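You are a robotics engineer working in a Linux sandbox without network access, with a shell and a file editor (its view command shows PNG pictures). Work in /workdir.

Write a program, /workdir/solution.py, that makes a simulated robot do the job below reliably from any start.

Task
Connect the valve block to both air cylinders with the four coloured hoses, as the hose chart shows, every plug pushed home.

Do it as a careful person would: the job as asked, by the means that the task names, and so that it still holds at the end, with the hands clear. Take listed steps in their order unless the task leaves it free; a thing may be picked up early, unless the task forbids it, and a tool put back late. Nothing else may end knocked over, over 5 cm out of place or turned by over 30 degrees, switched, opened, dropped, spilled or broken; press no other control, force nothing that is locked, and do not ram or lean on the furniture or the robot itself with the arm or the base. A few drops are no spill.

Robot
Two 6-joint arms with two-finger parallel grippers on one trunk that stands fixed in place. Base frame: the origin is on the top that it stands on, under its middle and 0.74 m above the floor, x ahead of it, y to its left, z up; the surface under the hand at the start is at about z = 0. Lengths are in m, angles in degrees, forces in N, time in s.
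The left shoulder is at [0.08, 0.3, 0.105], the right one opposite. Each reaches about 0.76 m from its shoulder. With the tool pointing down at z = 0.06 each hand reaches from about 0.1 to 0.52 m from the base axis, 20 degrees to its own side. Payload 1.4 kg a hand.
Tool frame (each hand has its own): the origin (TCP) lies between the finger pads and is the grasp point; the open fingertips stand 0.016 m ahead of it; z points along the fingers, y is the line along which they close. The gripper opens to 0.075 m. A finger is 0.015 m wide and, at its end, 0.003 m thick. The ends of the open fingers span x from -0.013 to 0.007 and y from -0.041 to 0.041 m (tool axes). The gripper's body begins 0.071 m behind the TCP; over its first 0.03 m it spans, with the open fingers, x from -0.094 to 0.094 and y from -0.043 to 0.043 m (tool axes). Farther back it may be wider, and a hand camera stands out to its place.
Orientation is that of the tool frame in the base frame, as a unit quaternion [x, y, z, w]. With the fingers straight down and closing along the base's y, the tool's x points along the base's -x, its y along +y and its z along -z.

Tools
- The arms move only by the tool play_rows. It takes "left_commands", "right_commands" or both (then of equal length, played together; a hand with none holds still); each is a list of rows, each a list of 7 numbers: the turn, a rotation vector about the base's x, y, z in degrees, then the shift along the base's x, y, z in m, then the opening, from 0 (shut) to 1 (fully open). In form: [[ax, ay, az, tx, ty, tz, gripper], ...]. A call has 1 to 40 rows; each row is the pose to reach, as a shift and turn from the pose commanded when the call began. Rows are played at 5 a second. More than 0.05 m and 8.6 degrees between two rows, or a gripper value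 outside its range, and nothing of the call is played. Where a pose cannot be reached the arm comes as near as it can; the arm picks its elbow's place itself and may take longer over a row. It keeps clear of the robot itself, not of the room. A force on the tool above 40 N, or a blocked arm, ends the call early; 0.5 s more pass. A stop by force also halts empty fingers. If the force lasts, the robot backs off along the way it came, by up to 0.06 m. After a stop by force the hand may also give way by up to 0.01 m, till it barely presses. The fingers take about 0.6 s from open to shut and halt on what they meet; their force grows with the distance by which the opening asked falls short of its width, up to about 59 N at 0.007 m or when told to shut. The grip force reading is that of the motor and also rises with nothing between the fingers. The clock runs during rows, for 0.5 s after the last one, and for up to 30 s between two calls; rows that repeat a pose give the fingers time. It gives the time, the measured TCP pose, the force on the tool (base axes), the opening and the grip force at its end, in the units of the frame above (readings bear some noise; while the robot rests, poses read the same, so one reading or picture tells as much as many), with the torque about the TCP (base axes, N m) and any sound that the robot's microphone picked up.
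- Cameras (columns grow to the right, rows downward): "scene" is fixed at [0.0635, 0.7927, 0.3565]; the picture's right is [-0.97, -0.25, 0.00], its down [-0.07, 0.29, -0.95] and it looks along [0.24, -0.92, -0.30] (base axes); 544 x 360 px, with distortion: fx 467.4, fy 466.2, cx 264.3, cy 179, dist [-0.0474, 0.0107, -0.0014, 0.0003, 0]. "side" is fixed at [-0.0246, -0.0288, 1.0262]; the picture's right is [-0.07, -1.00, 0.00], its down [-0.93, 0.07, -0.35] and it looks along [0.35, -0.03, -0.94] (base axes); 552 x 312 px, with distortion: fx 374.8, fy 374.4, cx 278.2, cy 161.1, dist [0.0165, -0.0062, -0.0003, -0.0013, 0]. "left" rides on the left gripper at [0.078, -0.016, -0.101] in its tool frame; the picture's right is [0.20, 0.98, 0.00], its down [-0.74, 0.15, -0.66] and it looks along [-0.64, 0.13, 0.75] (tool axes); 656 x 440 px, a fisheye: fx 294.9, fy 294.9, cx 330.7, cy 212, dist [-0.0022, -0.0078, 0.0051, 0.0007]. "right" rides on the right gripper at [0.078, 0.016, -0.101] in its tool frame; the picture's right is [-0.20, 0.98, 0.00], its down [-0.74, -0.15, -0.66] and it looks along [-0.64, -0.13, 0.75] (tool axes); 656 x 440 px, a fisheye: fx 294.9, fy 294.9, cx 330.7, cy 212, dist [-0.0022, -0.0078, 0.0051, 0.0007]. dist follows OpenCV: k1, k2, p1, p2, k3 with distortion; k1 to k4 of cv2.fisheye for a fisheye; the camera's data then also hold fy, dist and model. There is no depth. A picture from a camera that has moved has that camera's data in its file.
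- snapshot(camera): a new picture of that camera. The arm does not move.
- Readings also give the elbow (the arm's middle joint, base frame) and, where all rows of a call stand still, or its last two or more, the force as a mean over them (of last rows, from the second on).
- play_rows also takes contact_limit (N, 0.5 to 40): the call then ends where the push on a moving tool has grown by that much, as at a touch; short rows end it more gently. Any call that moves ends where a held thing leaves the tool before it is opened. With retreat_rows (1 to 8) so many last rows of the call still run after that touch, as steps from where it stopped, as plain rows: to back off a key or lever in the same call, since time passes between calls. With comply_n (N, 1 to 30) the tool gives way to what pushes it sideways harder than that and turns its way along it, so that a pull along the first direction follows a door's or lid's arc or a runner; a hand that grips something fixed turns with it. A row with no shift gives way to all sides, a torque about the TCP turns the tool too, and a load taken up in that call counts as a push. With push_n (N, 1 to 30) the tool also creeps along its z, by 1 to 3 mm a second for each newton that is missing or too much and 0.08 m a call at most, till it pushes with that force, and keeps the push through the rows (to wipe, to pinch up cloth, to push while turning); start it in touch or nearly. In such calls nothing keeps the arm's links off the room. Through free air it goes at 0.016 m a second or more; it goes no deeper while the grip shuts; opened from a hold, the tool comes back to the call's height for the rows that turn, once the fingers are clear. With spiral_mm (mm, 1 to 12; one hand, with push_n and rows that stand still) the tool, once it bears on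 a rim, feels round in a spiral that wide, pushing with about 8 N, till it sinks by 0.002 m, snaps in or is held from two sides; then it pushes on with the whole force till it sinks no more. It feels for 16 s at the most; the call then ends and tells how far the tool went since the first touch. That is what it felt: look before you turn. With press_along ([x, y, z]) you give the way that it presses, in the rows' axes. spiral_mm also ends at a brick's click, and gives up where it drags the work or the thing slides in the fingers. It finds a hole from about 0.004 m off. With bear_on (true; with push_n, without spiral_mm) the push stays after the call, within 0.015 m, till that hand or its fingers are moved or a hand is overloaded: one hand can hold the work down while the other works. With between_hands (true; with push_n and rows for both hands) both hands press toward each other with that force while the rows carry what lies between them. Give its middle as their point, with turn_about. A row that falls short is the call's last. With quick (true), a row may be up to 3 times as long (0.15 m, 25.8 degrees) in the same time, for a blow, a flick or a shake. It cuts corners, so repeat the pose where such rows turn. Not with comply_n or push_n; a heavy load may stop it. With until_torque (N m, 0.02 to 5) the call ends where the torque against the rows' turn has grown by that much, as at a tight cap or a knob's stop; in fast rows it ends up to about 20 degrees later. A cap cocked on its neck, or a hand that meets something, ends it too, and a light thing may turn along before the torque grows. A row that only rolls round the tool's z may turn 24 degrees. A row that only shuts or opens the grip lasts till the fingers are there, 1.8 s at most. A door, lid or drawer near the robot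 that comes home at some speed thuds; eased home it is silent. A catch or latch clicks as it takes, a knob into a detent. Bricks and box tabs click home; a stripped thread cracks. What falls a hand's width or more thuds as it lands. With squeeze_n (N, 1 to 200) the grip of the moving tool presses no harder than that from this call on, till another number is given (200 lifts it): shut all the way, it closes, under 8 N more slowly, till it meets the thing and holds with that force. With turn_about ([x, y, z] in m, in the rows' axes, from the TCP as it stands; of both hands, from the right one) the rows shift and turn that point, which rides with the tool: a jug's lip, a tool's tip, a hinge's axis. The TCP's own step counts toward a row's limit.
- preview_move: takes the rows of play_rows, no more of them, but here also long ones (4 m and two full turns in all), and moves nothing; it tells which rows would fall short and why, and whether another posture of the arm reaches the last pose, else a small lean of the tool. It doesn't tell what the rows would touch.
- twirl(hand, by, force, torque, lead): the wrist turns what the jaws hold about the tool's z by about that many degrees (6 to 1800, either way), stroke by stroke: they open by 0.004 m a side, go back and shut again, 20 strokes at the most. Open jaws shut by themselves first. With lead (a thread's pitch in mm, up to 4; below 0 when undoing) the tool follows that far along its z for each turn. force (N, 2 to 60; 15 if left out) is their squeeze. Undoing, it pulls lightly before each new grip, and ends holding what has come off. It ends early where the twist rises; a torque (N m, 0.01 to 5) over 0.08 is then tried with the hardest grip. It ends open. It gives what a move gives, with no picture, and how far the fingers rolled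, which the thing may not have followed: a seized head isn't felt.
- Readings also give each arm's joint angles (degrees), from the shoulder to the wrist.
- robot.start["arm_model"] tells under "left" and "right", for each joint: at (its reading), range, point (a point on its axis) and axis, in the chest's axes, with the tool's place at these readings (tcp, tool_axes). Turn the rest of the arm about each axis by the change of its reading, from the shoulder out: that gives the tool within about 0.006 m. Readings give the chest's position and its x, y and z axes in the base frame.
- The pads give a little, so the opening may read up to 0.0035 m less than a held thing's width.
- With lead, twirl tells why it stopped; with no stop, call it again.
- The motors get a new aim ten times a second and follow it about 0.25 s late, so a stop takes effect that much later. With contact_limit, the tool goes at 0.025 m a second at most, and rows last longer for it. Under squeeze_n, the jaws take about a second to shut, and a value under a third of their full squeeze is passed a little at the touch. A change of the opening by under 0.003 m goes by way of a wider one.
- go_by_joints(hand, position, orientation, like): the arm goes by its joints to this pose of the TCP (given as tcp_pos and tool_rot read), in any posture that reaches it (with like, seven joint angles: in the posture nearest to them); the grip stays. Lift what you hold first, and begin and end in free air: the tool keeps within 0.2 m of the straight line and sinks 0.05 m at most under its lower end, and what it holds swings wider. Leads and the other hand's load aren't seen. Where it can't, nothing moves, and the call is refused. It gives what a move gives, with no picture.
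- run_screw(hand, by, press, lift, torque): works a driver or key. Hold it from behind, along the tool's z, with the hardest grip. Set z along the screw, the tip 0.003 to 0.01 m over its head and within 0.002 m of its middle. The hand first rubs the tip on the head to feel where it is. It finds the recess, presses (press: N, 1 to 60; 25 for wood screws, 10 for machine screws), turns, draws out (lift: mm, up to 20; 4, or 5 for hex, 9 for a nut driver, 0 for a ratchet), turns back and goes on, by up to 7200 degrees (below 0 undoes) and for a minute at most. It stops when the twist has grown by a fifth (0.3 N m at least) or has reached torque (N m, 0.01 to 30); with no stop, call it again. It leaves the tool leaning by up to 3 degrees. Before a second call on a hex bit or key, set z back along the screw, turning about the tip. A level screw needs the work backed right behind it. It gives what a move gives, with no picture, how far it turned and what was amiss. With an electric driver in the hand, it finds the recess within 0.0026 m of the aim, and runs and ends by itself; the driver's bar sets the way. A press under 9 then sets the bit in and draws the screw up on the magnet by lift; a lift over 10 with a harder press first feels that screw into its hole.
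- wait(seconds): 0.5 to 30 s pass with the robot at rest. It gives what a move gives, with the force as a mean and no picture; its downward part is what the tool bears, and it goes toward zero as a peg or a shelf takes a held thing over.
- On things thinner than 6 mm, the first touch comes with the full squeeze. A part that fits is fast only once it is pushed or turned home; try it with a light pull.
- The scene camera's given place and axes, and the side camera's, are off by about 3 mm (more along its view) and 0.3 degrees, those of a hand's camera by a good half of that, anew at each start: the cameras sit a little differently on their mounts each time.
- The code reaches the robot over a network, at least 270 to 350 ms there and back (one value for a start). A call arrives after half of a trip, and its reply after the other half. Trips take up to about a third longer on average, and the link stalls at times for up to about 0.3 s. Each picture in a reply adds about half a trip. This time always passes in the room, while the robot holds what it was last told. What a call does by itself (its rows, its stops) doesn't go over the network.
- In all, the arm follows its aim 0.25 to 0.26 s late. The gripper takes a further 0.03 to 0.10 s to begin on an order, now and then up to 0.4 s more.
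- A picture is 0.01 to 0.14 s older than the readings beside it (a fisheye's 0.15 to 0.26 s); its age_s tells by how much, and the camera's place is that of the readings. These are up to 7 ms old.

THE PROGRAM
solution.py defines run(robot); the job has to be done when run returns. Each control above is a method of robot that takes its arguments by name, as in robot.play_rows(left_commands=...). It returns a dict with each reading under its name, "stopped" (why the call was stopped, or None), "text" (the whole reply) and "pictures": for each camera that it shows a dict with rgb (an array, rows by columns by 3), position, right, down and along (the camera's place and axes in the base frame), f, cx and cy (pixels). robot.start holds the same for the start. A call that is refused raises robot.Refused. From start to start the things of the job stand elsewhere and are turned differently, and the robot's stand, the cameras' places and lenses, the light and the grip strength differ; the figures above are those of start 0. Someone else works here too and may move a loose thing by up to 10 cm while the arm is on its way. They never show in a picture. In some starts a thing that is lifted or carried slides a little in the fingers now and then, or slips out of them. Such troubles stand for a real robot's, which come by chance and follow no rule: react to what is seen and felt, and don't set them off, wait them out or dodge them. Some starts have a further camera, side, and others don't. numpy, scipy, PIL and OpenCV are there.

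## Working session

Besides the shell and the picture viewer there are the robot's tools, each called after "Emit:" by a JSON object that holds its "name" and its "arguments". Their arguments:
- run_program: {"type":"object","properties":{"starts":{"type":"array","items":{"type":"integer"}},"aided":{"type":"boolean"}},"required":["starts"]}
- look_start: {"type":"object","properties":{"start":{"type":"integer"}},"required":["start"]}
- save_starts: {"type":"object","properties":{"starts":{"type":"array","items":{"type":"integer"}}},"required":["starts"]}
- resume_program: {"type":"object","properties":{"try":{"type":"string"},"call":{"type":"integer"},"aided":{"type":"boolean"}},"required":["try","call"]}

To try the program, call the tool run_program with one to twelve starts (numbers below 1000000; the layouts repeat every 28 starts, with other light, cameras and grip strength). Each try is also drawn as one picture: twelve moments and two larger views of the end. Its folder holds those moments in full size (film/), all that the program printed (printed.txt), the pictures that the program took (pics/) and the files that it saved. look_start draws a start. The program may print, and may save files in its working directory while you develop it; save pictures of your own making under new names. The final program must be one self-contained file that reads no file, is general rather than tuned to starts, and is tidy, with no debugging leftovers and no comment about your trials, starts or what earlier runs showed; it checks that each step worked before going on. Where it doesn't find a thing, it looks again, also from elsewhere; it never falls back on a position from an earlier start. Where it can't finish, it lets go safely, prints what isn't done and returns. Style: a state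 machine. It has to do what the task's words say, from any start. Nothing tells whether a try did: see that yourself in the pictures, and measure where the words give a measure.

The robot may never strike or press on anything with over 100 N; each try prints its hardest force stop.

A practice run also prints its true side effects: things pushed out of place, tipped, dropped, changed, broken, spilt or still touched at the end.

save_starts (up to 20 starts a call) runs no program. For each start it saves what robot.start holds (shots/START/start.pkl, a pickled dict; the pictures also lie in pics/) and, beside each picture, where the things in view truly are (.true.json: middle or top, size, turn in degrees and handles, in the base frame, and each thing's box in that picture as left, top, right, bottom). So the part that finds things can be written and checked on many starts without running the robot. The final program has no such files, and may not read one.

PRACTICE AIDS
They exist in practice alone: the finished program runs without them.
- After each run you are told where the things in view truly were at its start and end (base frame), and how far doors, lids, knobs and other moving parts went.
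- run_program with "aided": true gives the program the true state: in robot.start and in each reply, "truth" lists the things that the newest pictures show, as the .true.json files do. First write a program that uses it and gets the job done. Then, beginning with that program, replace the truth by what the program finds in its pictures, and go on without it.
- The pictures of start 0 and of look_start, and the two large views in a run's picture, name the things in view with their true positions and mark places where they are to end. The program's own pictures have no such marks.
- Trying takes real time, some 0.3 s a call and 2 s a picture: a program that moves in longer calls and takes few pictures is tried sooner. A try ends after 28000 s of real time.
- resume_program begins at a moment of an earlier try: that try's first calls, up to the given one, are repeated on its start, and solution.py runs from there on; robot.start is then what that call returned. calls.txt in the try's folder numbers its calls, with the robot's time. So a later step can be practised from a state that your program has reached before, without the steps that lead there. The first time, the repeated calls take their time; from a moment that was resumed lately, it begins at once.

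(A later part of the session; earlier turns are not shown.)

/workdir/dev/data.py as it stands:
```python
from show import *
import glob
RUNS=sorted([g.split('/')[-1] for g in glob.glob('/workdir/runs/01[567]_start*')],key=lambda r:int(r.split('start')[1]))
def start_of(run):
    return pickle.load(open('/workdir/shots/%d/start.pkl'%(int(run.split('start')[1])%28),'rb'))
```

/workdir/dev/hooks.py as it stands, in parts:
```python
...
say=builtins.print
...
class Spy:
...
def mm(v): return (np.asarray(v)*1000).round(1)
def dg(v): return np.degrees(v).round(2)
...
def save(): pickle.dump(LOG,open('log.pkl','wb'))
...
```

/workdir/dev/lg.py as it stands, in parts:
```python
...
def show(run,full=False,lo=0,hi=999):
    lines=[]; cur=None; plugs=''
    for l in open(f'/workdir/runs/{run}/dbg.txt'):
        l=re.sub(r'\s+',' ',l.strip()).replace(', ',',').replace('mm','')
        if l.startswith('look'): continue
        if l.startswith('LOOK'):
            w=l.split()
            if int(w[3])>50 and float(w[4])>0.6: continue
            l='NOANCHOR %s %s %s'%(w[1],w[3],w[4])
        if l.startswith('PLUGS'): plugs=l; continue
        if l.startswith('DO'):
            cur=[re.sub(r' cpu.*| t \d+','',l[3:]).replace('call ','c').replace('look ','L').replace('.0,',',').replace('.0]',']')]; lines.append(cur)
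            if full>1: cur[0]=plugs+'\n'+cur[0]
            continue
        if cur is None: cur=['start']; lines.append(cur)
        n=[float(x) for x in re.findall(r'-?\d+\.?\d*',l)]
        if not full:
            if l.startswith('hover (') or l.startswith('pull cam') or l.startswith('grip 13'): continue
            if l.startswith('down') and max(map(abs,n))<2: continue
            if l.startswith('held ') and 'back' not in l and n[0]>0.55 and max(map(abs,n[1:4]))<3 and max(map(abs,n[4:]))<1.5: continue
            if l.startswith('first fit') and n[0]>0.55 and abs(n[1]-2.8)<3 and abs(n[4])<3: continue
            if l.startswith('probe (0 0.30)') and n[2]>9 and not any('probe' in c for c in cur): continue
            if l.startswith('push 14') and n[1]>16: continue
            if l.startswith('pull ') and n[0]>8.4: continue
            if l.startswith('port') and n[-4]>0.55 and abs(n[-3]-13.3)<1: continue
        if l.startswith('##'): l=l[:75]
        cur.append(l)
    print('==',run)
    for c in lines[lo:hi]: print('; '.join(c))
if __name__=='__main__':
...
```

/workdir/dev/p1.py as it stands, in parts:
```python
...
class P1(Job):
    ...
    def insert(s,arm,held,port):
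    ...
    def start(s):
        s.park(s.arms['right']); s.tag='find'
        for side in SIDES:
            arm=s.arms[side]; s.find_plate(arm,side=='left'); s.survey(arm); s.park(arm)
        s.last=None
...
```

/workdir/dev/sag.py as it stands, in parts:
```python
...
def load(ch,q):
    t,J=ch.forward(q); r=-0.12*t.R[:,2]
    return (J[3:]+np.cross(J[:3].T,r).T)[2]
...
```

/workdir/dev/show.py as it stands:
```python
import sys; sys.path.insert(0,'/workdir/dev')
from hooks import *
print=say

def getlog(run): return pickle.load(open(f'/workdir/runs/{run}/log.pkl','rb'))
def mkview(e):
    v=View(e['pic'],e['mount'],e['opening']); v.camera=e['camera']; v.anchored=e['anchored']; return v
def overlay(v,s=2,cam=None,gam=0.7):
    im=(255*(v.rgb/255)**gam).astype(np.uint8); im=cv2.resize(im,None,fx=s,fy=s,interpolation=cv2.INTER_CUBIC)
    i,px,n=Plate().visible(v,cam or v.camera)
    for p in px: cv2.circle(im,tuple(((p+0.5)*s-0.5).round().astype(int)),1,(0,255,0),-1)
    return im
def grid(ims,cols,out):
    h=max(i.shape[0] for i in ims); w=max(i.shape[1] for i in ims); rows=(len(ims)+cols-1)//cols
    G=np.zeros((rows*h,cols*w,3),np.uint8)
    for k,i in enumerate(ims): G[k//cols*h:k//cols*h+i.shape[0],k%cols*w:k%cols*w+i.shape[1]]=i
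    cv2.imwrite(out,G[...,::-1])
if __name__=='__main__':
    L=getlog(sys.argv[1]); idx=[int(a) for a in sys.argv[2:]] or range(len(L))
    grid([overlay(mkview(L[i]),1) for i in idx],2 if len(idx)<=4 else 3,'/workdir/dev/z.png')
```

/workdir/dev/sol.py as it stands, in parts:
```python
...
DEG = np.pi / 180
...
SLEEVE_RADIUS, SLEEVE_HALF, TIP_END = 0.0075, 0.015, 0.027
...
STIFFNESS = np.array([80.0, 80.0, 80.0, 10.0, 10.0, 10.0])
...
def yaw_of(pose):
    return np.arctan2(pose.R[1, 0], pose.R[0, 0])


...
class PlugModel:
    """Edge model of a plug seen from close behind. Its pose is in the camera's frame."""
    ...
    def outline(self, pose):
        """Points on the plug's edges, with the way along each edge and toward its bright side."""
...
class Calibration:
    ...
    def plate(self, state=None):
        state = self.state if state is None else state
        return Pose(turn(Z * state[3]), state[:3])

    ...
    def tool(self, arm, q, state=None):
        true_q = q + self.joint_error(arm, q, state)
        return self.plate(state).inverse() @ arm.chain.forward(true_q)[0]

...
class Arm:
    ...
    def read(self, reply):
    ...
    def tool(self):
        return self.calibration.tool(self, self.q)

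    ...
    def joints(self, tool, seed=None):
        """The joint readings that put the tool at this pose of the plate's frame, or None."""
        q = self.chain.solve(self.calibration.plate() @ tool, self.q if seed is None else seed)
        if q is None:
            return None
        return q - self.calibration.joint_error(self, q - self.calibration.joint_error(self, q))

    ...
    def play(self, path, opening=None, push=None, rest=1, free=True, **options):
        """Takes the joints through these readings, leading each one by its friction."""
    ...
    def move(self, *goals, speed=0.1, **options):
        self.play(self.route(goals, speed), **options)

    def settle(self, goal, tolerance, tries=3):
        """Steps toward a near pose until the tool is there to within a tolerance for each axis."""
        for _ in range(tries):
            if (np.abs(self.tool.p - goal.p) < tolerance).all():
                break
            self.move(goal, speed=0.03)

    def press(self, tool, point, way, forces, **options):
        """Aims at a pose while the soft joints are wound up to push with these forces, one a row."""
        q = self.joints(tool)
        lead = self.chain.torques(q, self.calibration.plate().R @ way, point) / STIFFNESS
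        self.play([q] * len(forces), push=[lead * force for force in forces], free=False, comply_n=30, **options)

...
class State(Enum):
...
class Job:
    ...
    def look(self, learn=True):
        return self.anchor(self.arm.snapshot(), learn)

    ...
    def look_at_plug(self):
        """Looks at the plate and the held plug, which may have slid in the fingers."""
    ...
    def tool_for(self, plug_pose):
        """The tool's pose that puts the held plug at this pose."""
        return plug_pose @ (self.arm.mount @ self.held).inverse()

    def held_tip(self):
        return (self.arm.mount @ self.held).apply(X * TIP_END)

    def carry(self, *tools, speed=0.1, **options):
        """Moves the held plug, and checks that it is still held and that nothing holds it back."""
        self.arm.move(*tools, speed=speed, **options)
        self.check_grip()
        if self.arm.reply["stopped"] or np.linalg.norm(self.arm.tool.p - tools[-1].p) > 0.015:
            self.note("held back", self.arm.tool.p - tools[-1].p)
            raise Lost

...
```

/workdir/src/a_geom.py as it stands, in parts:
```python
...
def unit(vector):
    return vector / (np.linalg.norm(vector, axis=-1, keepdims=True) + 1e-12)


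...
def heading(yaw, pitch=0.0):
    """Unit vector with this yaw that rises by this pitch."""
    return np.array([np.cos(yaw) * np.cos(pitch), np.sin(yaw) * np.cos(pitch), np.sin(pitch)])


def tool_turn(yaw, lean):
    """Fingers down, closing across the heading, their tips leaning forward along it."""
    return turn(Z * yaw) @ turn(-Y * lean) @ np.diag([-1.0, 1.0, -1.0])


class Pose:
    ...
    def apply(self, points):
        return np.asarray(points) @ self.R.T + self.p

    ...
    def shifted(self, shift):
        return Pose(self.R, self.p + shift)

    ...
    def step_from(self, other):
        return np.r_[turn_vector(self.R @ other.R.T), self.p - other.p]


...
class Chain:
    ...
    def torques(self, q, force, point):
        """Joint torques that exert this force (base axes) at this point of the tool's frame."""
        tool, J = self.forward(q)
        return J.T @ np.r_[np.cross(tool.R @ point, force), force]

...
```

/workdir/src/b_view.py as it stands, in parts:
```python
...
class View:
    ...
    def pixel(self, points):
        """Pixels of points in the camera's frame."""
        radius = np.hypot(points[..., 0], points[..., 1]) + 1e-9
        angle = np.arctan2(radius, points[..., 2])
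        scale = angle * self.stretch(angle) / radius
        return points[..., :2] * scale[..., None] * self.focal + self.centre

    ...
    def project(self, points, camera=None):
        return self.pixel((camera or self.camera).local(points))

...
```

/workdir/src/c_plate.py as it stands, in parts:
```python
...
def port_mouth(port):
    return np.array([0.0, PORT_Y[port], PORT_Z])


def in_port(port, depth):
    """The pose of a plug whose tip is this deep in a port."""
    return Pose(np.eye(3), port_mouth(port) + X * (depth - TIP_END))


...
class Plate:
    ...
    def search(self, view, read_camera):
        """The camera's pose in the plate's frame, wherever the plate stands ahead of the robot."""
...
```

```bash
cd /workdir && mkdir -p bak && cp -r src bak/src_019; sed -n 104,122p runs/019_start2/dbg.txt | cut -c1-260; ls runs/019_start2 | head -20; sed -n 160,170p runs/019_start2/calls.txt | cut -c1-250; cat dev/top.py dev/offplan.py
```

```text
PLUGS 4C2A red(-173,-178,38|0.96) red(-124,-240,36|0.86) yel(-42,303,-163|0.60) yel(-40,223,6|0.92)
DO right red(-173,-178,38|0.96) 20/4/0 -> ([-130.0, 50.0], 0) call 154 look 42 t 322 cpu 3.7
    look 42 r 72 0.78 [-0.1  0.  -0. ] [ 0.1 -0.2 -0.1]
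   hover ([-172.0, -174.9, 7.5] 38.46 0.83)
  LOOK 43 r 33 0.85 [ 0. -0. -0.] [ 0.  -0.1  0.1]
   down [1.0, 0.4, 1.6]
   grip 13.6mm
  LOOK 44 r 0 0.0 [0. 0. 0.] [0. 0. 0.]
   ## 165 348.2 None ["right hand out of reach, approached as far as the arm can: row 3 (row 3: the arm would meet the robot's body; short by 0.005 m and 0.0 degrees)"]
   held back [4.8, 3.8, -51.9]
  EXC lift Lost
   ## 167 351.3 None ["right hand out of reach, approached as far as the arm can: row 1 (row 1: the arm would meet the robot's body; short by 0.02 m and 0.0 degrees)"]
   ## 168 352.6 None ["right hand out of reach, approached as far as the arm can: row 1 (row 1: the arm would meet the robot's body; short by 0.046 m and 0.0 degrees)"]
  LOOK 45 r 0 0.0 [0. 0. 0.] [0. 0. 0.]
   ## 170 354.6 None ["right hand out of reach, approached as far as the arm can: row 1 (row 1: the arm would meet the robot's body; short by 0.042 m and 8.0 degrees)"]
  LOOK 46 r 0 0.0 [0. 0. 0.] [0. 0. 0.]
   ## 172 356.8 None ["right hand out of reach, approached as far as the arm can: row 1 (row 1: the arm would meet the robot's body; short by 0.045 m and 4.0 degrees)"]
    look 47 l 208 0.89 [-0.  -0.2  0.1] [0.  0.1 0.3]
    look 48 l 181 0.86 [-0.   0.1  0. ] [-0.1 -0.1 -0.1]
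calls.txt
dbg.txt
film
film.png
log.pkl
pics
printed.txt
solution.py
160 341.4 s play_rows
161 341.8 s snapshot
162 344.1 s play_rows
163 346.0 s play_rows
164 346.4 s snapshot
165 348.2 s play_rows
166 350.2 s play_rows
167 351.3 s play_rows
168 352.6 s play_rows
169 352.9 s snapshot
170 354.6 s play_rows
from show import *
def top(v,step=0.00125,z=0.005,xr=(0.04,-0.33),yr=(0.37,-0.37)):
    G=np.stack(np.meshgrid(np.arange(xr[0],xr[1],-step),np.arange(yr[0],yr[1],-step),z,indexing='ij'),-1)[:,:,0].astype(np.float32)
    px=v.project(G); im=sample(v.rgb,px)*(sample(v.free,px)[...,None]*0.7+0.3)
    return np.ascontiguousarray((255*(im/255)**0.8).astype(np.uint8))
if __name__=='__main__':
    L=getlog(sys.argv[1]); a=sys.argv[2:]
    idx=[int(x) for x in a] if a and a[0].isdigit() else [i for i,e in enumerate(L) if e['tag']==(a[0] if a else 'survey')]
    ims=[]
    for i in idx[:12]:
        im=top(mkview(L[i]),0.0016); cv2.putText(im,'%d %s c%d'%(i,L[i]['side'][0],L[i]['call']),(3,14),0,0.5,(255,255,0),1); ims.append(im)
    grid(ims,3,'/workdir/dev/z.png'); print(idx)
# offline: planner on the logged survey views
from data import *
import types
S=pickle.load(open('set.pkl','rb'))
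for k in map(int,sys.argv[1:]):
    L=[e for e in S if int(e['run'].split('start')[1])%28==k and e['tag'] in('survey','find')]
    robot=types.SimpleNamespace(start=start_of(L[0]['run']),n=0); job=Job(robot); job.read_chart(); job.calibration.place_plate(L[-1]['plate'])
    t=time.time()
    for e in L: job.survey.add(Table(mkview(e),{}))
    t1=time.time(); e=job.planner.choose()
    say(k,round((t1-t)/len(L),2),round(time.time()-t1,1),len(job.loose_plugs()),e.arm.side,pl(e.plug),e.grasp,e.port or mm(e.spot.p), int((job.survey.tall*job.survey.tall_seen).sum()))
```

```bash
cd /workdir/dev && cat show.py data.py; python3 - <<'E'
from show import *
L=getlog('019_start2')
for i in (42,43,44,45,46):
    e=L[i]; T=e['plate']@e['tool']; print(i,mm(T.p),dg(np.arctan2(-T.R[0,1],T.R[1,1])),dg(e['q']))
print(mm(L[42]['plate'].p), dg(yaw_of(L[42]['plate'])))
E
cat ../runs/019_start2/dbg.txt | tail -3 | cut -c1-200
```

```text
import sys; sys.path.insert(0,'/workdir/dev')
from hooks import *
print=say

def getlog(run): return pickle.load(open(f'/workdir/runs/{run}/log.pkl','rb'))
def mkview(e):
    v=View(e['pic'],e['mount'],e['opening']); v.camera=e['camera']; v.anchored=e['anchored']; return v
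def overlay(v,s=2,cam=None,gam=0.7):
    im=(255*(v.rgb/255)**gam).astype(np.uint8); im=cv2.resize(im,None,fx=s,fy=s,interpolation=cv2.INTER_CUBIC)
    i,px,n=Plate().visible(v,cam or v.camera)
    for p in px: cv2.circle(im,tuple(((p+0.5)*s-0.5).round().astype(int)),1,(0,255,0),-1)
    return im
def grid(ims,cols,out):
    h=max(i.shape[0] for i in ims); w=max(i.shape[1] for i in ims); rows=(len(ims)+cols-1)//cols
    G=np.zeros((rows*h,cols*w,3),np.uint8)
    for k,i in enumerate(ims): G[k//cols*h:k//cols*h+i.shape[0],k%cols*w:k%cols*w+i.shape[1]]=i
    cv2.imwrite(out,G[...,::-1])
if __name__=='__main__':
    L=getlog(sys.argv[1]); idx=[int(a) for a in sys.argv[2:]] or range(len(L))
    grid([overlay(mkview(L[i]),1) for i in idx],2 if len(idx)<=4 else 3,'/workdir/dev/z.png')
from show import *
import glob
RUNS=sorted([g.split('/')[-1] for g in glob.glob('/workdir/runs/01[567]_start*')],key=lambda r:int(r.split('start')[1]))
def start_of(run):
    return pickle.load(open('/workdir/shots/%d/start.pkl'%(int(run.split('start')[1])%28),'rb'))
42 [ 231.1 -180.    90. ] 36.24 [ 36.19 -23.34 130.63  51.94  87.1    0.96]
43 [ 232.3 -174.8   32.9] 36.82 [ 36.66 -19.74 141.74  36.99  86.94   1.21]
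44 [ 233.7 -174.3   16.8] 36.88 [ 36.3  -18.11 144.65  32.11  86.55   0.89]
45 [ 221.9 -182.    14.3] 36.96 [ 36.4  -21.44 147.34  32.97  86.52   0.99]
46 [ 222.6 -182.9   14.3] 36.62 [ 36.4  -21.44 147.34  32.97  86.52   0.99]
[413.7  -3.9  -3.5] -1.85
  EXC plan OutOfReach
   ## 647 1252.9 None ["right hand out of reach, approached as far as the arm can: row 1 (row 1: the arm would meet the robot's body; short by 0.041 m and 4.0 degrees)"]
   ## 648 1254.0 None ["right hand out of reach, approached as far as the arm can: row 1 (row 1: the arm would meet the robot's body; short by 0.047 m and 1.0 degrees)"]
```

```bash
cd /workdir && cp solution.py dev/wrapper.py && cat > solution.py <<'E'
import sys; sys.path.insert(0,'/workdir/dev')
from hooks import *
import re
def run(robot):
    job=Job(robot); arm=job.arms['right']; out=[]
    first=True
    for az in (-30,0,35,70):
      for lean in (5,20,34):
        for z in (0.012,0.05,0.1,0.17):
          for rel in (-70,-35,0,35,70,180):
            if az!=35 and (lean!=20 or z>0.06): continue
            rs=np.r_[0.36,np.arange(0.3,0.099,-0.0075)]
            poses=[Pose(tool_turn((az+rel)*DEG,lean*DEG),np.r_[0.08,-0.3,z]+r*heading(az*DEG)) for r in rs]
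            rows=[[*np.degrees(s[:3]).tolist(),*s[3:].tolist(),0.3] for s in (p.step_from(arm.command) for p in poses)]
            try: r=robot.preview_move(right_commands=rows)
            except robot.Refused as e: out.append((az,lean,z,rel,'REF '+str(e))); continue
            if first: say(list(r.keys())); say(r['text'][:1500]); first=False
            out.append((az,lean,z,rel,r['text']))
    pickle.dump((out,rs,robot.start['arm_model']),open('prev.pkl','wb'))
E
```

```text
(no output)
```

Emit:
{"name": "run_program", "arguments": {"starts": [2], "aided": true}}

```text
start 2: the program ran to its end; ended at 43 s after 108 calls; force stops 0; side effects: none; picture: runs/020_start2/film.png
truly, at the start (base frame, m): yellow air hose middle [0.261, 0.265, 0.003]; yellow hose plug middle [0.363, 0.312, 0.008], turned -86.0 degrees; yellow hose plug middle [0.369, 0.232, 0.008], turned -86.0 degrees; blue air hose middle [0.218, 0.085, 0.003]; blue hose plug middle [0.315, 0.142, 0.008], turned -80.0 degrees; blue hose plug middle [0.329, 0.064, 0.008], turned -80.0 degrees; black air hose middle [0.193, -0.041, 0.003]; black hose plug middle [0.303, -0.016, 0.008], turned -98.0 degrees; black hose plug middle [0.291, -0.095, 0.008], turned -98.0 degrees; red air hose middle [0.179, -0.26, 0.003]; red hose plug middle [0.236, -0.163, 0.008], turned -51.0 degrees; red hose plug middle [0.286, -0.225, 0.008], turned -51.0 degrees; small yellow cylinder middle [0.31, 0.385, 0.035], turned -83.0 degrees; small yellow cylinder middle [0.385, 0.475, 0.035], turned -88.0 degrees; small yellow cylinder middle [0.215, 0.385, 0.035], turned -96.0 degrees; small yellow cylinder middle [0.29, 0.475, 0.035], turned -93.0 degrees
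truly, at the end (base frame, m): yellow air hose middle [0.261, 0.265, 0.003]; yellow hose plug middle [0.363, 0.312, 0.008], turned -86.0 degrees; yellow hose plug middle [0.369, 0.232, 0.008], turned -86.0 degrees; blue air hose middle [0.218, 0.085, 0.003]; blue hose plug middle [0.315, 0.142, 0.008], turned -80.0 degrees; blue hose plug middle [0.329, 0.064, 0.008], turned -80.0 degrees; black air hose middle [0.193, -0.041, 0.003]; black hose plug middle [0.303, -0.016, 0.008], turned -98.0 degrees; black hose plug middle [0.291, -0.095, 0.008], turned -98.0 degrees; red air hose middle [0.179, -0.26, 0.003]; red hose plug middle [0.236, -0.163, 0.008], turned -51.0 degrees; red hose plug middle [0.286, -0.225, 0.008], turned -51.0 degrees; small yellow cylinder middle [0.31, 0.385, 0.035], turned -83.0 degrees; small yellow cylinder middle [0.385, 0.475, 0.035], turned -88.0 degrees; small yellow cylinder middle [0.215, 0.385, 0.035], turned -96.0 degrees; small yellow cylinder middle [0.29, 0.475, 0.035], turned -93.0 degrees
['stopped', 'text', 'right hand would fall short', 'truth', 'pictures']
right hand would fall short: row 28 (row 28: the arm would meet the robot's body; short by 0.008 m and 0.0 degrees; no clear posture reaches the last pose from here; it does with the tool turned by [2.0, 14.0, -5.0] degrees about the base axes)
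```

```bash
cd /workdir && cp dev/wrapper.py solution.py; python3 - <<'E'
import pickle,re,collections
out,rs,m=pickle.load(open('runs/020_start2/prev.pkl','rb'))
T=collections.OrderedDict()
for az,lean,z,rel,t in out:
    k=re.search(r'row (\d+): ([^;]*)',t)
    T.setdefault((az,lean,z),[]).append('%4d%s'%(rs[int(k.group(1))-1]*1000,'b' if 'body' in k.group(2) else ('s' if 'itself' in k.group(2) else '?')) if k else '  - ')
    if k and 'body' not in k.group(2): last=k.group(2)
for k,v in T.items(): print(k,' '.join(v))
print(set(re.search(r'row (\d+): ([^;]*)',t).group(2) for *_,t in out if re.search(r'row (\d+): ([^;]*)',t)))
print(m['right'])
E
```

```text
(-30, 20, 0.012)  104b   -   172b  142b   -   360?
(-30, 20, 0.05)  112b   -   172b  142b  112b  360?
(0, 20, 0.012)  104b   -   172b  127b   -   360?
(0, 20, 0.05)  112b   -   172b  127b  112b  360?
(35, 5, 0.012)   -    -   157b  119b   -   360?
(35, 5, 0.05)  104b   -   142b   -   104b  360?
(35, 5, 0.1)   -    -    -    -    -   360?
(35, 5, 0.17)  360?  360?  360?  360?  360?  360?
(35, 20, 0.012)  104b   -   172b  112b  104b  360?
(35, 20, 0.05)  112b   -   172b  119b  112b  360?
(35, 20, 0.1)   -    -   142b   -    -   360?
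(35, 20, 0.17)  119?   -    -    -   142?  360?
(35, 34, 0.012)  104b  172b  187b  112b  104b  360?
(35, 34, 0.05)  119b   -   187b  104b  112b  360?
(35, 34, 0.1)   -    -   179b   -    -   360?
(35, 34, 0.17)  142?   -    -    -   172?  360?
(70, 20, 0.012)  134b  112b  187b  149b  142b  360?
(70, 20, 0.05)  119b  112b  187b  127b  127b  360?
{'joint 6 at its end (1 is at the shoulder)', "the arm would meet the robot's body", 'joint 4 at its end (1 is at the shoulder)', 'joint 4, 6 at its end (1 is at the shoulder)'}
{'at': [0.53, 26.01, 0.0, 73.72, 81.54, 89.39, 0.72], 'range': [[-148.0, 173.0], [-88.0, 118.0], [0.0, 0.0], [2.0, 175.0], [-88.0, 88.0], [2.0, 178.0], [-118.0, 118.0]], 'point': [[0.06, -0.3, -0.0409], [0.08, -0.2998, 0.0], [0.08, -0.2998, 0.0], [0.1958, -0.2987, 0.2373], [0.4474, -0.2964, 0.255], [0.4852, -0.296, 0.1802], [0.445, -0.296, 0.1458]], 'axis': [[0.0, 0.0, 1.0], [-0.0093, 1.0, 0.0], [0.0, 0.0, 0.0], [-0.0093, 1.0, 0.0], [-0.0093, 1.0, 0.0], [-0.9997, -0.0093, 0.0221], [-0.0222, 0.0104, -0.9997]], 'slides': [False, False, False, False, False, False, False], 'tcp': [0.3981, -0.2945, 0.0158], 'tool_axes': [[-0.9998, 0.0033, 0.0222], [0.0035, 0.9999, 0.0103], [-0.0222, 0.0104, -0.9997]]}
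```

```bash
cd /workdir && python3 - <<'E'
import re
s=open('dev/lg.py').read()
s=s.replace("for c in lines[lo:hi]: print('; '.join(c))","for c in lines[lo:hi][:40]: print('; '.join(c if len(c)<34 else c[:26]+['...']+c[-7:])[:1500])")
open('dev/lg.py','w').write(s)
E
python3 dev/lg.py 019_start0 019_start1 019_start3; python3 dev/lg.py 019_start2 0:5
```

```text
== 019_start0
right bla(-44,-29,-8|0.73) 20/4/0 -> 4 c14 L4
right bla(-51,-111,3|0.75) 20/4/0 -> C c46 L13
right blu(-83,12,-17|0.79) 20/4/0 -> 2 c71 L20
left blu(-53,94,2|0.83) 20/4/0 -> A c100 L29
right red(-176,-146,17|0.89) 20/4/0 -> ([-110,60],0) c126 L36
right red(-159,-177,-59|0.82) 20/4/0 -> 1 c145 L41; probe (0 0.30) [4.8,0.6,3.2]; missed [1.2,1.7,2.2]; probe (0 0.30) [12.1,-1.1,-0.6]; push 14 16.0 False; pull 7.5; port 1 0.79 [9.4,-0.1,-1.2]
left red(-110,74,0|0.95) 20/4/0 -> B c187 L52; first fit 0.79 [-6.8,1.6,11.6] 7.02; push 14 11.0 False; ## 208 458.1 stopped in row 7 (left hand): the arm was blocked; the coanded; push 17 -3.9 False; ## 209 460.8 stopped in row 9 (left hand): the arm was blocked; the coanded; push 20 -7.8 False; pull -11.8; held back [17.7,-5.1,-5.9]; EXC push_home Lost
left red(-56,134,2|0.76) 20/4/0 -> B c219 L60; held 0.67 [-4.8,-0.8,-0.7,-0.2,1.0,0.5]; held 0.96 [4.0,0.6,0.6,0.1,-1.2,0.8]
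left yel(-171,189,-32|0.96) 20/4/0 -> ([-160,-30],0) c249 L67; EXC let_go OutOfReach
== 019_start1
right bla(-69,-29,-13|0.95) 20/4/0 -> C c14 L4
right bla(-55,44,29|0.56) 20/4/0 -> 4 c46 L13
left blu(-140,-28,-7|0.96) 20/4/0 -> A c72 L20; hover None
right red(-153,-156,20|0.93) 20/4/0 -> ([-130,60],0) c75 L21
left red(-145,-178,-49|0.96) 20/4/0 -> 1 c94 L26
left red(-75,119,16|0.77) 20/4/0 -> B c126 L35
left blu(-115,-73,-24|0.81) 20/4/0 -> ([-180,190],0) c151 L42; grip 14.0
left blu(-152,-82,-49|0.78) 20/4/0 -> 2 c169 L47; down [-2.0,-1.1,0.8]
left blu(-184,180,77|0.99) 6/4/0 -> ([-90,200],0) c198 L56; NOANCHOR 58 44 0.85
left blu(-107,186,44|0.69) 20/4/0 -> A c217 L61; first fit 0.80 [1.5,0.5,9.6] -5.13; probe (0 0.30) [6.2,-0.1,1.4]; missed [3.2,-2.1,0.7]; probe (0 0.30) [11.5,2.7,0.1]
left yel(-126,144,6|0.79) 10/42/0 -> ([-90,-50],0) c250 L70; grip 1.7
right yel(-150,169,60|0.99) 20/4/0 -> 3 c268 L75; probe (0 0.30) [5.1,-2.7,1.8]; missed [1.5,0.4,0.7]; probe (0 0.30) [12.4,-2.8,0.4]; port 3 0.67 [14.6,-0.5,-0.1]
right yel(-87,-64,-14|0.82) 20/4/0 -> D c310 L86; NOANCHOR 88 45 0.74
== 019_start3
right bla(-61,-50,-13|0.89) 20/4/0 -> C c14 L4
right bla(-46,29,-1|0.77) 20/4/0 -> 4 c44 L13; first fit 0.96 [4.1,-0.7,11.8] -3.18; probe (0 0.30) [3.5,0.8,2.6]; missed [0.1,2.9,1.4]; probe (0 0.30) [3.8,-0.5,-0.1]; missed [0.1,2.0,-0.7]; probe (0 2) [3.5,-2.0,1.9]; missed [0.0,0.7,1.2]; probe (0 -1.50) [11.9,-2.1,0.0]; port 4 0.85 [12.2,0.1,-0.3]
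left blu(-100,113,-11|0.89) 20/4/0 -> A c99 L26; bad hold True
left blu(-111,4,-50|0.82) 20/4/0 -> 2 c121 L32; first fit 0.30 [4.0,-0.6,10.2] 1.85; held 0.29 [8.7,1.4,1.2,-0.4,2.2,0.4]; bad hold False
left blu(-158,22,-33|0.98) 20/4/0 -> 2 c142 L38; first fit 0.84 [3.0,1.9,11.5] -45.0; probe (0 0.30) [4.1,1.3,1.4]; missed [0.7,-1.5,0.7]; probe (0 0.30) [4.1,-0.4,2.8]; missed [0.1,-3.2,2.1]; probe (0 2) [3.7,1.2,3.1]; missed [-0.0,-1.3,2.8]; probe (0 -1.50) [12.4,2.8,-0.1]
left blu(-122,234,53|0.84) 20/4/0 -> A c198 L53; held 0.86 [5.0,0.7,0.7,0.2,-1.4,0.2]; probe (0 0.30) [5.6,0.3,1.5]; missed [3.0,-1.8,0.2]; probe (0 0.30) [11.5,1.9,0.3]
right red(-105,-205,24|0.82) 20/4/0 -> ([-140,0],0) c235 L62
left red(-135,0,23|0.83) 20/4/0 -> B c254 L67
left red(-158,-140,-86|0.77) 20/4/0 -> 1 c285 L76; probe (0 0.30) [5.0,1.7,1.7]; missed [1.6,-0.8,1.0]; probe (0 0.30) [12.0,2.7,-0.1]
left yel(-141,181,-18|0.96) 20/4/0 -> ([-120,-10],0) c321 L85; grip 14.0
left yel(-147,217,52|1.00) 20/4/0 -> ([-190,40],0) c339 L90
right yel(-132,-9,12|0.98) 20/4/0 -> D c357 L95
right yel(-171,9,87|0.95) 20/4/0 -> 3 c387 L104; probe (0 0.30) [4.7,-0.3,2.0]; missed [0.7,1.7,1.2]; probe (0 0.30) [4.1,-0.4,3.0]; missed [0.3,2.2,2.4]; probe (0 2) [4.1,-1.2,3.1]; missed [0.0,1.4,2.9]; probe (0 -1.50) [4.1,-0.2,1.2]; missed [0.0,2.3,0.8]; probe (2 0.50) [3.9,-0.9,2.0]; missed [-0.1,1.7,1.5]; probe (-2 0.50) [4.0,-5.1,4.2]; missed [-0.0,-2.5,4.0]; probe (0 4) [4.5,-0.4,6.8]; missed [0.0,2.4,6.3]; probe (0 -3.50) [3.9,-3.9,-3.2]; missed [-0.0,-1.3,-3.6]
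right yel(-133,-29,50|0.90) 20/4/0 -> 3 c486 L127; probe (0 0.30) [5.0,-1.3,3.3]; missed [1.9,0.8,2.3]; probe (0 0.30) [4.7,-2.1,2.0]; missed [0.6,0.5,1.3]; probe (0 2) [4.3,-0.2,6.4]; missed [0.3,2.6,5.2]; probe (0 -1.50) [12.5,-2.7,0.3]; port 3 0.58 [10.5,-0.1,-0.5]
== 019_start2
right bla(-106,-25,-10|0.75) 20/4/0 -> 4 c14 L4
right bla(-95,-136,-33|0.82) 20/4/0 -> C c43 L13; port C 0.87 [12.2,0.1,-0.4]
right blu(-78,54,11|0.78) 20/4/0 -> 2 c69 L20; probe (0 0.30) [3.6,1.5,1.5]; missed [0.1,3.0,0.9]; probe (0 0.30) [3.6,-1.4,1.1]; missed [0.2,0.0,1.1]; probe (0 2) [3.5,-1.8,2.9]; missed [-0.2,-0.3,3.0]; probe (0 -1.50) [11.6,-1.5,-0.8]
left blu(-88,137,30|0.72) 20/4/0 -> A c128 L35; port A 0.73 [12.2,0.3,-0.1]
right red(-173,-178,38|0.96) 20/4/0 -> ([-130,50],0) c154 L42; NOANCHOR 43 33 0.85; NOANCHOR 44 0 0.0; ## 165 348.2 None ["right hand out of reach,approached as far as the arm ca; held back [4.8,3.8,-51.9]; EXC lift Lost; ## 167 351.3 None ["right hand out of reach,approached as far as the arm ca; ## 168 352.6 None ["right hand out of reach,approached as far as the arm ca; NOANCHOR 45 0 0.0; ## 170 354.6 None ["right hand out of reach,approached as far as the arm ca; NOANCHOR 46 0 0.0; ## 172 356.8 None ["right hand out of reach,approached as far as the arm ca; EXC plan OutOfReach; ## 185 390.7 None ["right hand out of reach,approached as far as the arm ca; NOANCHOR 52 0 0.0; ## 187 392.7 None ["right hand out of reach,approached as far as the arm ca; NOANCHOR 53 0 0.0; ## 189 394.7 None ["right hand out of reach,approached as far as the arm ca; NOANCHOR 54 0 0.0; EXC plan OutOfReach; ## 191 396.7 None ["right hand out of reach,approached as far as the arm ca; ## 192 397.8 None ["right hand out of reach,approached as far as the arm ca; NOANCHOR 55 0 0.0; ## 194 399.8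 None ["right hand out of reach,approached as far as the arm ca; NOANCHOR 56 0 0.0; ## 196 401.8 None ["right hand out of reach,approached as far as the arm ca; ...; ## 643 1248.9 None ["right hand out of reach,approached as far as the arm c; NOANCHOR 243 0 0.0; ## 645 1251.0 None ["right hand out of reach,approached as far as the arm c; NOANCHOR 244 0 0.0; EXC plan OutOfReach; ## 647 1252.9 None ["right hand out 
```

```bash
cd /workdir && df -h . | tail -1; du -sh runs; cat > dev/x1.py <<'E'
from hooks import *
class XJob(Job):
    def probe(s,aim):
        arm,port=s.arm,s.errand.port
        near=s.tool_for(in_port(port,-0.004).shifted(np.r_[0,aim]/1000))
        s.carry(near,speed=0.02); arm.settle(near,np.array([0.002,0.0007,0.0007]))
        return near
    def tipcam(s):
        v=s.look(learn=False); return (v.camera@s.held).apply(X*TIP_END)-port_mouth(s.errand.port)
    def tipread(s): return s.arm.tool.apply(s.held_tip())-port_mouth(s.errand.port)
    def back(s,near):
        s.arm.press(near,s.held_tip(),X,[4,1,0],rest=0); s.arm.move(near.shifted(-X*0.008),speed=0.03,free=False); s.look_at_plug()
    def enter(s):
        arm,port=s.arm,s.errand.port; rng=np.random.default_rng(s.robot.n)
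        for k in range(3):
            a=rng.uniform(0,2*np.pi); aim=2.5*np.array([np.cos(a),np.sin(a)])
            near=s.probe(aim); c0=s.tipcam()
            arm.move(near.shifted(X*0.005),speed=0.015,free=False,rest=0)
            arm.press(near.shifted(X*0.006),s.held_tip(),X,[1.5,3,4.5,6,6])
            m=s.tipcam(); print('A',port,'before',mm(c0),'touch',mm(m),'read',mm(s.tipread()))
            for n in range(4):
                if m[0]>0.004: break
                ray=unit(m+port_mouth(port)-(arm.tool@arm.mount).p); m=m-m[0]/ray[0]*ray*0.5
                d=-m*[0,1,1]; u=unit(d); start=arm.tool; tip=s.held_tip(); N=10; path=[];push=[]
                for i in range(1,N+1):
                    q=arm.joints(start.shifted((d+u*0.0015)*i/N)); path.append(q)
                    F=X*6+u*min(1,i/3)*2.0
                    push.append(arm.chain.torques(q,s.calibration.plate().R@F,tip)/STIFFNESS)
                arm.play(path,push=push,free=False,comply_n=30)
                m=s.tipcam(); r=s.tipread()
                arm.press(arm.tool.shifted(X*0.002),tip,X,[6,7,7]); m2=s.tipcam()
                print('   slide',mm(m),'read',mm(r),'press',mm(m2)); m=m2
            s.back(near)
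        for k in range(2):
            a=rng.uniform(0,2*np.pi); aim=2.5*np.array([np.cos(a),np.sin(a)])
            near=s.probe(aim); c0=s.tipcam(); arm.move(near.shifted(X*0.003),speed=0.015,free=False); t=arm.reply['t']
            way=(arm.read_tool.R@arm.tool.R.T)[:,0]
            r=s.robot.play_rows(**{arm.side+'_commands':[[0,0,0,0,0,0,0]]*5},push_n=8,spiral_mm=(6,12)[k],press_along=way.tolist()); arm.read(r); arm.command=arm.read_tool
            print('B',port,(6,12)[k],'before',mm(c0),'after',mm(s.tipcam()),'read',mm(s.tipread()),'dt',round(r['t']-t,1))
            arm.move(near.shifted(-X*0.012),speed=0.03,free=False); print('   back err',mm(arm.tool.p-near.shifted(-X*0.012).p))
            P=arm.read_tool; t=arm.reply['t']
            r=s.robot.go_by_joints(hand=arm.side,position=P.p.tolist(),orientation=Rotation.from_matrix(P.R).as_quat().tolist(),like=list(arm.reply[arm.side+'_joint angles'])); arm.read(r); arm.command=P
            print('   resync moved',mm(arm.read_tool.p-P.p),round(r['t']-t,1))
            arm.move(near.shifted(-X*0.016),speed=0.03,free=False); arm.move(near.shifted(-X*0.006),speed=0.03,free=False); print('   then err',mm(arm.tool.p-near.shifted(-X*0.006).p))
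            s.look_at_plug()
        return Job.enter(s)
    def plan(s):
        return State.FINISH if len(s.plugged)>=3 or s.errands>5 else Job.plan(s)
def run(robot):
    robot=Spy(robot); job=XJob(robot)
    try: job.run()
    finally: save()
E
cat > solution.py <<'E'
import sys; sys.path.insert(0,'/workdir/dev')
from x1 import run
E
```

```text
/dev/vda        252G  3.5G   78G   5% /
1.8G	runs
```

Emit:
{"name": "run_program", "arguments": {"starts": [3]}}

```text
start 3: the program ran to its end; ended at 633 s after 295 calls; force stops 2, the hardest at 40 N; side effects: none; picture: runs/021_start3/film.png
truly, at the start (base frame, m): yellow air hose middle [0.176, 0.265, 0.003]; yellow hose plug middle [0.289, 0.273, 0.008], turned -107.0 degrees; yellow hose plug middle [0.266, 0.197, 0.008], turned -107.0 degrees; blue air hose middle [0.199, 0.099, 0.003]; blue hose plug middle [0.308, 0.121, 0.008], turned -99.0 degrees; blue hose plug middle [0.297, 0.034, 0.008], turned -104.0 degrees; black air hose middle [0.252, 0.021, 0.004]; black hose plug middle [0.362, 0.039, 0.007], turned -105.0 degrees; black hose plug middle [0.348, -0.041, 0.007], turned -100.0 degrees; red air hose middle [0.226, -0.27, 0.003]; red hose plug middle [0.306, -0.191, 0.008], turned -66.0 degrees; red hose plug middle [0.338, -0.264, 0.008], turned -66.0 degrees; small yellow cylinder middle [0.31, 0.385, 0.035], turned -83.0 degrees; small yellow cylinder middle [0.385, 0.475, 0.035], turned -88.0 degrees; small yellow cylinder middle [0.215, 0.385, 0.035], turned -96.0 degrees; small yellow cylinder middle [0.29, 0.475, 0.035], turned -93.0 degrees
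truly, at the end (base frame, m): yellow air hose middle [0.177, 0.264, 0.003]; yellow hose plug middle [0.289, 0.273, 0.008], turned -107.0 degrees; yellow hose plug middle [0.267, 0.199, 0.008], turned -104.0 degrees; blue air hose middle [0.189, 0.098, 0.003]; blue hose plug middle [0.302, 0.172, 0.008], turned -68.0 degrees; blue hose plug middle [0.28, 0.031, 0.008], turned -94.0 degrees; black air hose middle [0.294, -0.09, 0.018]; black hose plug middle [0.398, -0.044, 0.036], turned -90.0 degrees; black hose plug middle [0.397, -0.135, 0.036], turned -90.0 degrees; red air hose middle [0.226, -0.27, 0.003]; red hose plug middle [0.306, -0.191, 0.008], turned -66.0 degrees; red hose plug middle [0.338, -0.264, 0.008], turned -66.0 degrees; small yellow cylinder middle [0.215, 0.385, 0.035], turned -96.0 degrees; small yellow cylinder middle [0.31, 0.385, 0.035], turned -83.0 degrees; small yellow cylinder middle [0.195, 0.475, 0.035], turned -86.0 degrees; small yellow cylinder middle [0.29, 0.475, 0.035], turned -93.0 degrees
Not done: the red hose is not plugged into port B.
Not done: the red hose is not plugged into port 1.
Not done: the blue hose is not plugged into port A.
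Not done: the blue hose is not plugged into port 2.
Not done: the yellow hose is not plugged into port 3.
Not done: the yellow hose is not plugged into port D.
```

```bash
cd /workdir && grep -v -E "^ *(look|LOOK|held|hover|down|grip|PLUGS)" runs/021_start3/dbg.txt | sed -E 's/ +/ /g; s/\[ /[/g' | cut -c1-330 | head -100
```

```text
DO right bla(-64,-50,-11|0.91) 20/4/0 -> C call 14 look 4 t 44 cpu 2.2
 first fit 0.89 [4.5, 0.1, 9.2] -0.85
A C before [-4.7 1.5 -2.1] touch [-1.2 2.5 -2.9] read [0.7 1.4 -2.3]
 slide [1.7 -0.1 -0.1] read [3.9 -1.7 1.2] press [7. -0. -0.5]
A C before [-14.8 4.6 -2.8] touch [-1.1 5.9 0.4] read [1.4 4.3 0.7]
 slide [-1.1 4.5 0.2] read [1.6 1.9 0.3] press [-1.1 4.4 0.2]
 slide [-1.1 3.3 0.3] read [1.7 0.9 0.6] press [-1. 3.1 0.4]
 slide [-1.1 2.6 0.3] read [1.6 0.1 0.4] press [-1. 2.5 0.4]
 slide [0.9 -0.3 0.1] read [3.3 -2.5 0.3] press [3.3 -0.3 -0.2]
A C before [-4.1 1.5 -3.3] touch [-1. 2.8 -2.4] read [1. 1.9 -1.9]
 slide [0.9 -0.3 0.1] read [2.9 -1.7 0.8] press [5.9 -0.1 -0.2]
 ## 90 189.3 None ['the right tool went since the first touch: [0.0022, -0.0004, 0.0009]']
B C 6 before [-7.4 1.7 -0.8] after [-1.8 1.4 -6.3] read [1.4 -0.6 -7.3] dt 19.1
 back err [26.8 -3.4 -15.9]
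 resync moved [-4.3 0.1 -0.7] 1.2
 then err [-0.2 0.7 1. ]
 ## 101 226.2 None ['the right tool went since the first touch: [0.0016, -0.0004, -0.0005]']
B C 12 before [-2.3 2. 1. ] after [-1.5 2. -9.3] read [0.8 2. -9. ] dt 19.3
 back err [25.3 7.3 -10.7]
 resync moved [-1.8 -0.2 -1.2] 1.2
 then err [-0.4 2.4 -0.2]
 probe (0 0.30) [11.2, -1.1, 0.9]
 push 14 15.7mm True
 pull 8.3mm
 pull cam [11.6, -0.1, -0.2]
 port C 0.92 [13.3, 0.3, 2.0]
DO right bla(-48,30,6|0.73) 20/4/0 -> 4 call 125 look 40 t 272 cpu 0.2
 first fit 0.96 [2.5, -0.3, 10.8] -3.77
A 4 before [-3.9 -2.6 3.3] touch [0.3 -1.2 2. ] read [2.3 -2.6 2.6]
 slide [4.3 -0.3 -0.7] read [6.9 -2.6 0. ] press [8.6 -0.3 -0.8]
A 4 before [-3.4 -2.2 -1.1] touch [0.2 -2.7 -1.7] read [2.6 -4.3 -0.9]
 slide [4.5 -0.3 -0.6] read [7.9 -2.5 0.4] press [8.5 -0.4 -0.7]
A 4 before [-5.3 2. 1.4] touch [0.3 1.9 0.6] read [2.4 0.8 2.3]
 slide [2.3 -0.5 -0.4] read [4.6 -2.6 1.3] press [8.4 -0.3 -0.7]
 ## 185 384.3 stopped in row 5 (right hand): the force on the tool passed its limit at 40 N (the readings are from after the stop); the commanded pose is now the measured one ['the right tool went since the first touch: [-0.0032, -0.0013, -0.0017]', 'stopped in row 5 (right hand): the force on the tool passed its limit at 40 N (
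B 4 6 before [-4. 3.2 0.7] after [-4. 4.6 -10.7] read [-6.5 3. -10.7] dt 15.7
 back err [11. -0.3 -2.5]
 resync moved [0. -0.5 -0.6] 1.1
 then err [-2.8 3. 0.7]
 ## 195 408.8 stopped in row 5 (right hand): the force on the tool passed its limit at 40 N (the readings are from after the stop); the commanded pose is now the measured one ['the right tool went since the first touch: [-0.0005, -0.0021, -0.0025]', 'stopped in row 5 (right hand): the force on the tool passed its limit at 40 N (
B 4 12 before [-4.6 2. -0.6] after [-1.2 2.9 -12.6] read [-2. 2.5 -12.4] dt 8.9
 back err [9.5 -1.3 -2.6]
 resync moved [-0.2 -0.1 -1. ] 1.1
 then err [-1.2 2.8 -0. ]
 probe (0 0.30) [11.9, -2.1, 0.9]
 push 14 18.8mm True
 pull 10.7mm
 pull cam [14.1, -0.4, -0.7]
 port 4 0.98 [14.1, -0.2, 1.3]
DO left blu(-103,114,-9|0.95) 20/4/0 -> A call 213 look 68 t 442 cpu 0.3
 first fit 0.27 [3.2, -0.3, 10.9] -0.48
 bad hold False
DO left blu(-103,222,7|0.79) 20/4/0 -> A call 235 look 74 t 494 cpu 0.3
 first fit 0.30 [0.7, 0.3, 12.1] -0.38
 bad hold False
DO left blu(-118,18,-38|0.80) 20/4/0 -> 2 call 256 look 80 t 539 cpu 0.4
 first fit 0.31 [4.7, 0.3, 10.8] 1.05
 bad hold False
DO left blu(-174,17,-29|0.98) 20/4/0 -> 2 call 277 look 86 t 588 cpu 0.5
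 first fit 0.25 [3.8, -0.4, 11.7] 0.59
 bad hold False
```

```bash
cd /workdir/dev && cat inh.py; python3 - <<'E'
from show import *
L=getlog('021_start3')
print([(i,e['tag']) for i,e in enumerate(L) if i>=68])
ims=[]
for i in (70,71,76,77,82,83):
    e=L[i]; v=mkview(e)
    c=v.pixel(e['held'].p) if e['held'] else np.array([330,212.])
    x,y=int(c[0])-50,int(c[1])-40
    im=cv2.resize((255*(v.rgb/255)**0.7).astype(np.uint8)[y:y+90,x:x+100],None,fx=4,fy=4,interpolation=cv2.INTER_CUBIC)
    if e['held']:
        for p in v.pixel(PlugModel('blue',v,e['held']).outline(e['held'])[0]): cv2.circle(im,tuple((((p-[x,y])+0.5)*4-0.5).round().astype(int)),1,(0,255,0),-1)
    ims.append(im)
grid(ims,3,'z.png')
E
```

```text
from show import *
def zoom(e,r=55,s=2.4,gam=0.6):
    v=mkview(e); c=v.project(np.array([0.002,0,0.008]),v.mount).round().astype(int)
    im=(255*(v.rgb/255)**gam).astype(np.uint8)[c[1]-r:c[1]+r,c[0]-r+10:c[0]+r-10]
    return cv2.resize(im,None,fx=s,fy=s,interpolation=cv2.INTER_CUBIC)
if __name__=='__main__':
    ims=[]
    for run in sys.argv[2:]:
        for i,e in enumerate(getlog(run)):
            if e['tag'] in sys.argv[1].split(','):
                im=zoom(e); cv2.putText(im,'%s %d %s'%(run[9:],i,e['tag']),(3,14),0,0.5,(255,255,0),1); ims.append(im)
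    print(len(ims)); grid(ims[:24],6,'z.png')
[(68, 'hover'), (69, 'grasp'), (70, 'grasp'), (71, 'align'), (72, 'plan'), (73, 'plan'), (74, 'hover'), (75, 'grasp'), (76, 'grasp'), (77, 'align'), (78, 'plan'), (79, 'plan'), (80, 'hover'), (81, 'grasp'), (82, 'grasp'), (83, 'align'), (84, 'plan'), (85, 'plan'), (86, 'hover'), (87, 'grasp'), (88, 'grasp'), (89, 'align')]
```

View /workdir/dev/z.png

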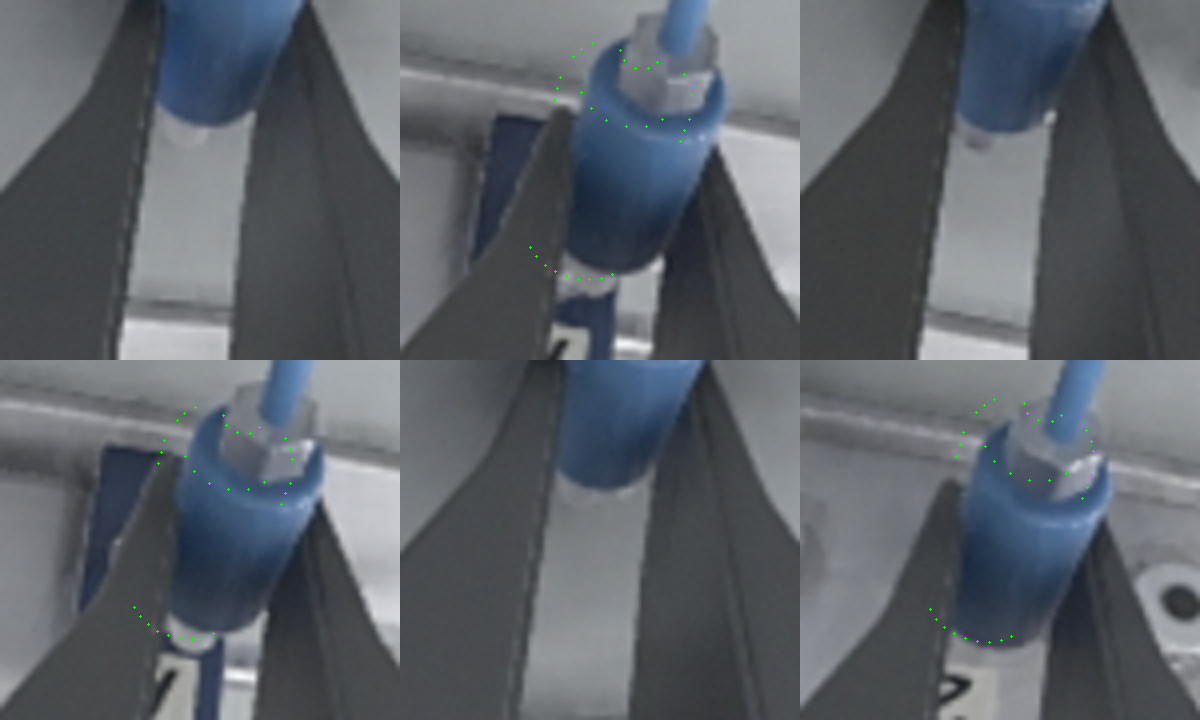

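```bash
cd /workdir/dev && python3 - <<'E'
from show import *
ims=[]
for run,i in (('021_start3',0),('021_start3',2),('019_start1',0),('019_start1',2)):
    e=getlog(run)[i]; v=mkview(e)
    x,y=230,150
    im=cv2.resize((255*(v.rgb/255)**0.6).astype(np.uint8)[y:y+130,x:x+200],None,fx=3,fy=3,interpolation=cv2.INTER_CUBIC)
    for sg in (-1,1):
        for p in v.project((FINGER+Y*v.opening/2)*[1,sg,1],v.mount): cv2.circle(im,tuple((((p-[x,y])+0.5)*3-0.5).round().astype(int)),2,(0,255,0),-1)
    ims.append(im); print(e['side'],v.opening)
grid(ims,2,'z.png')
E
```

```text
left 0.0227
right 0.0223
left 0.0232
right 0.0232
```

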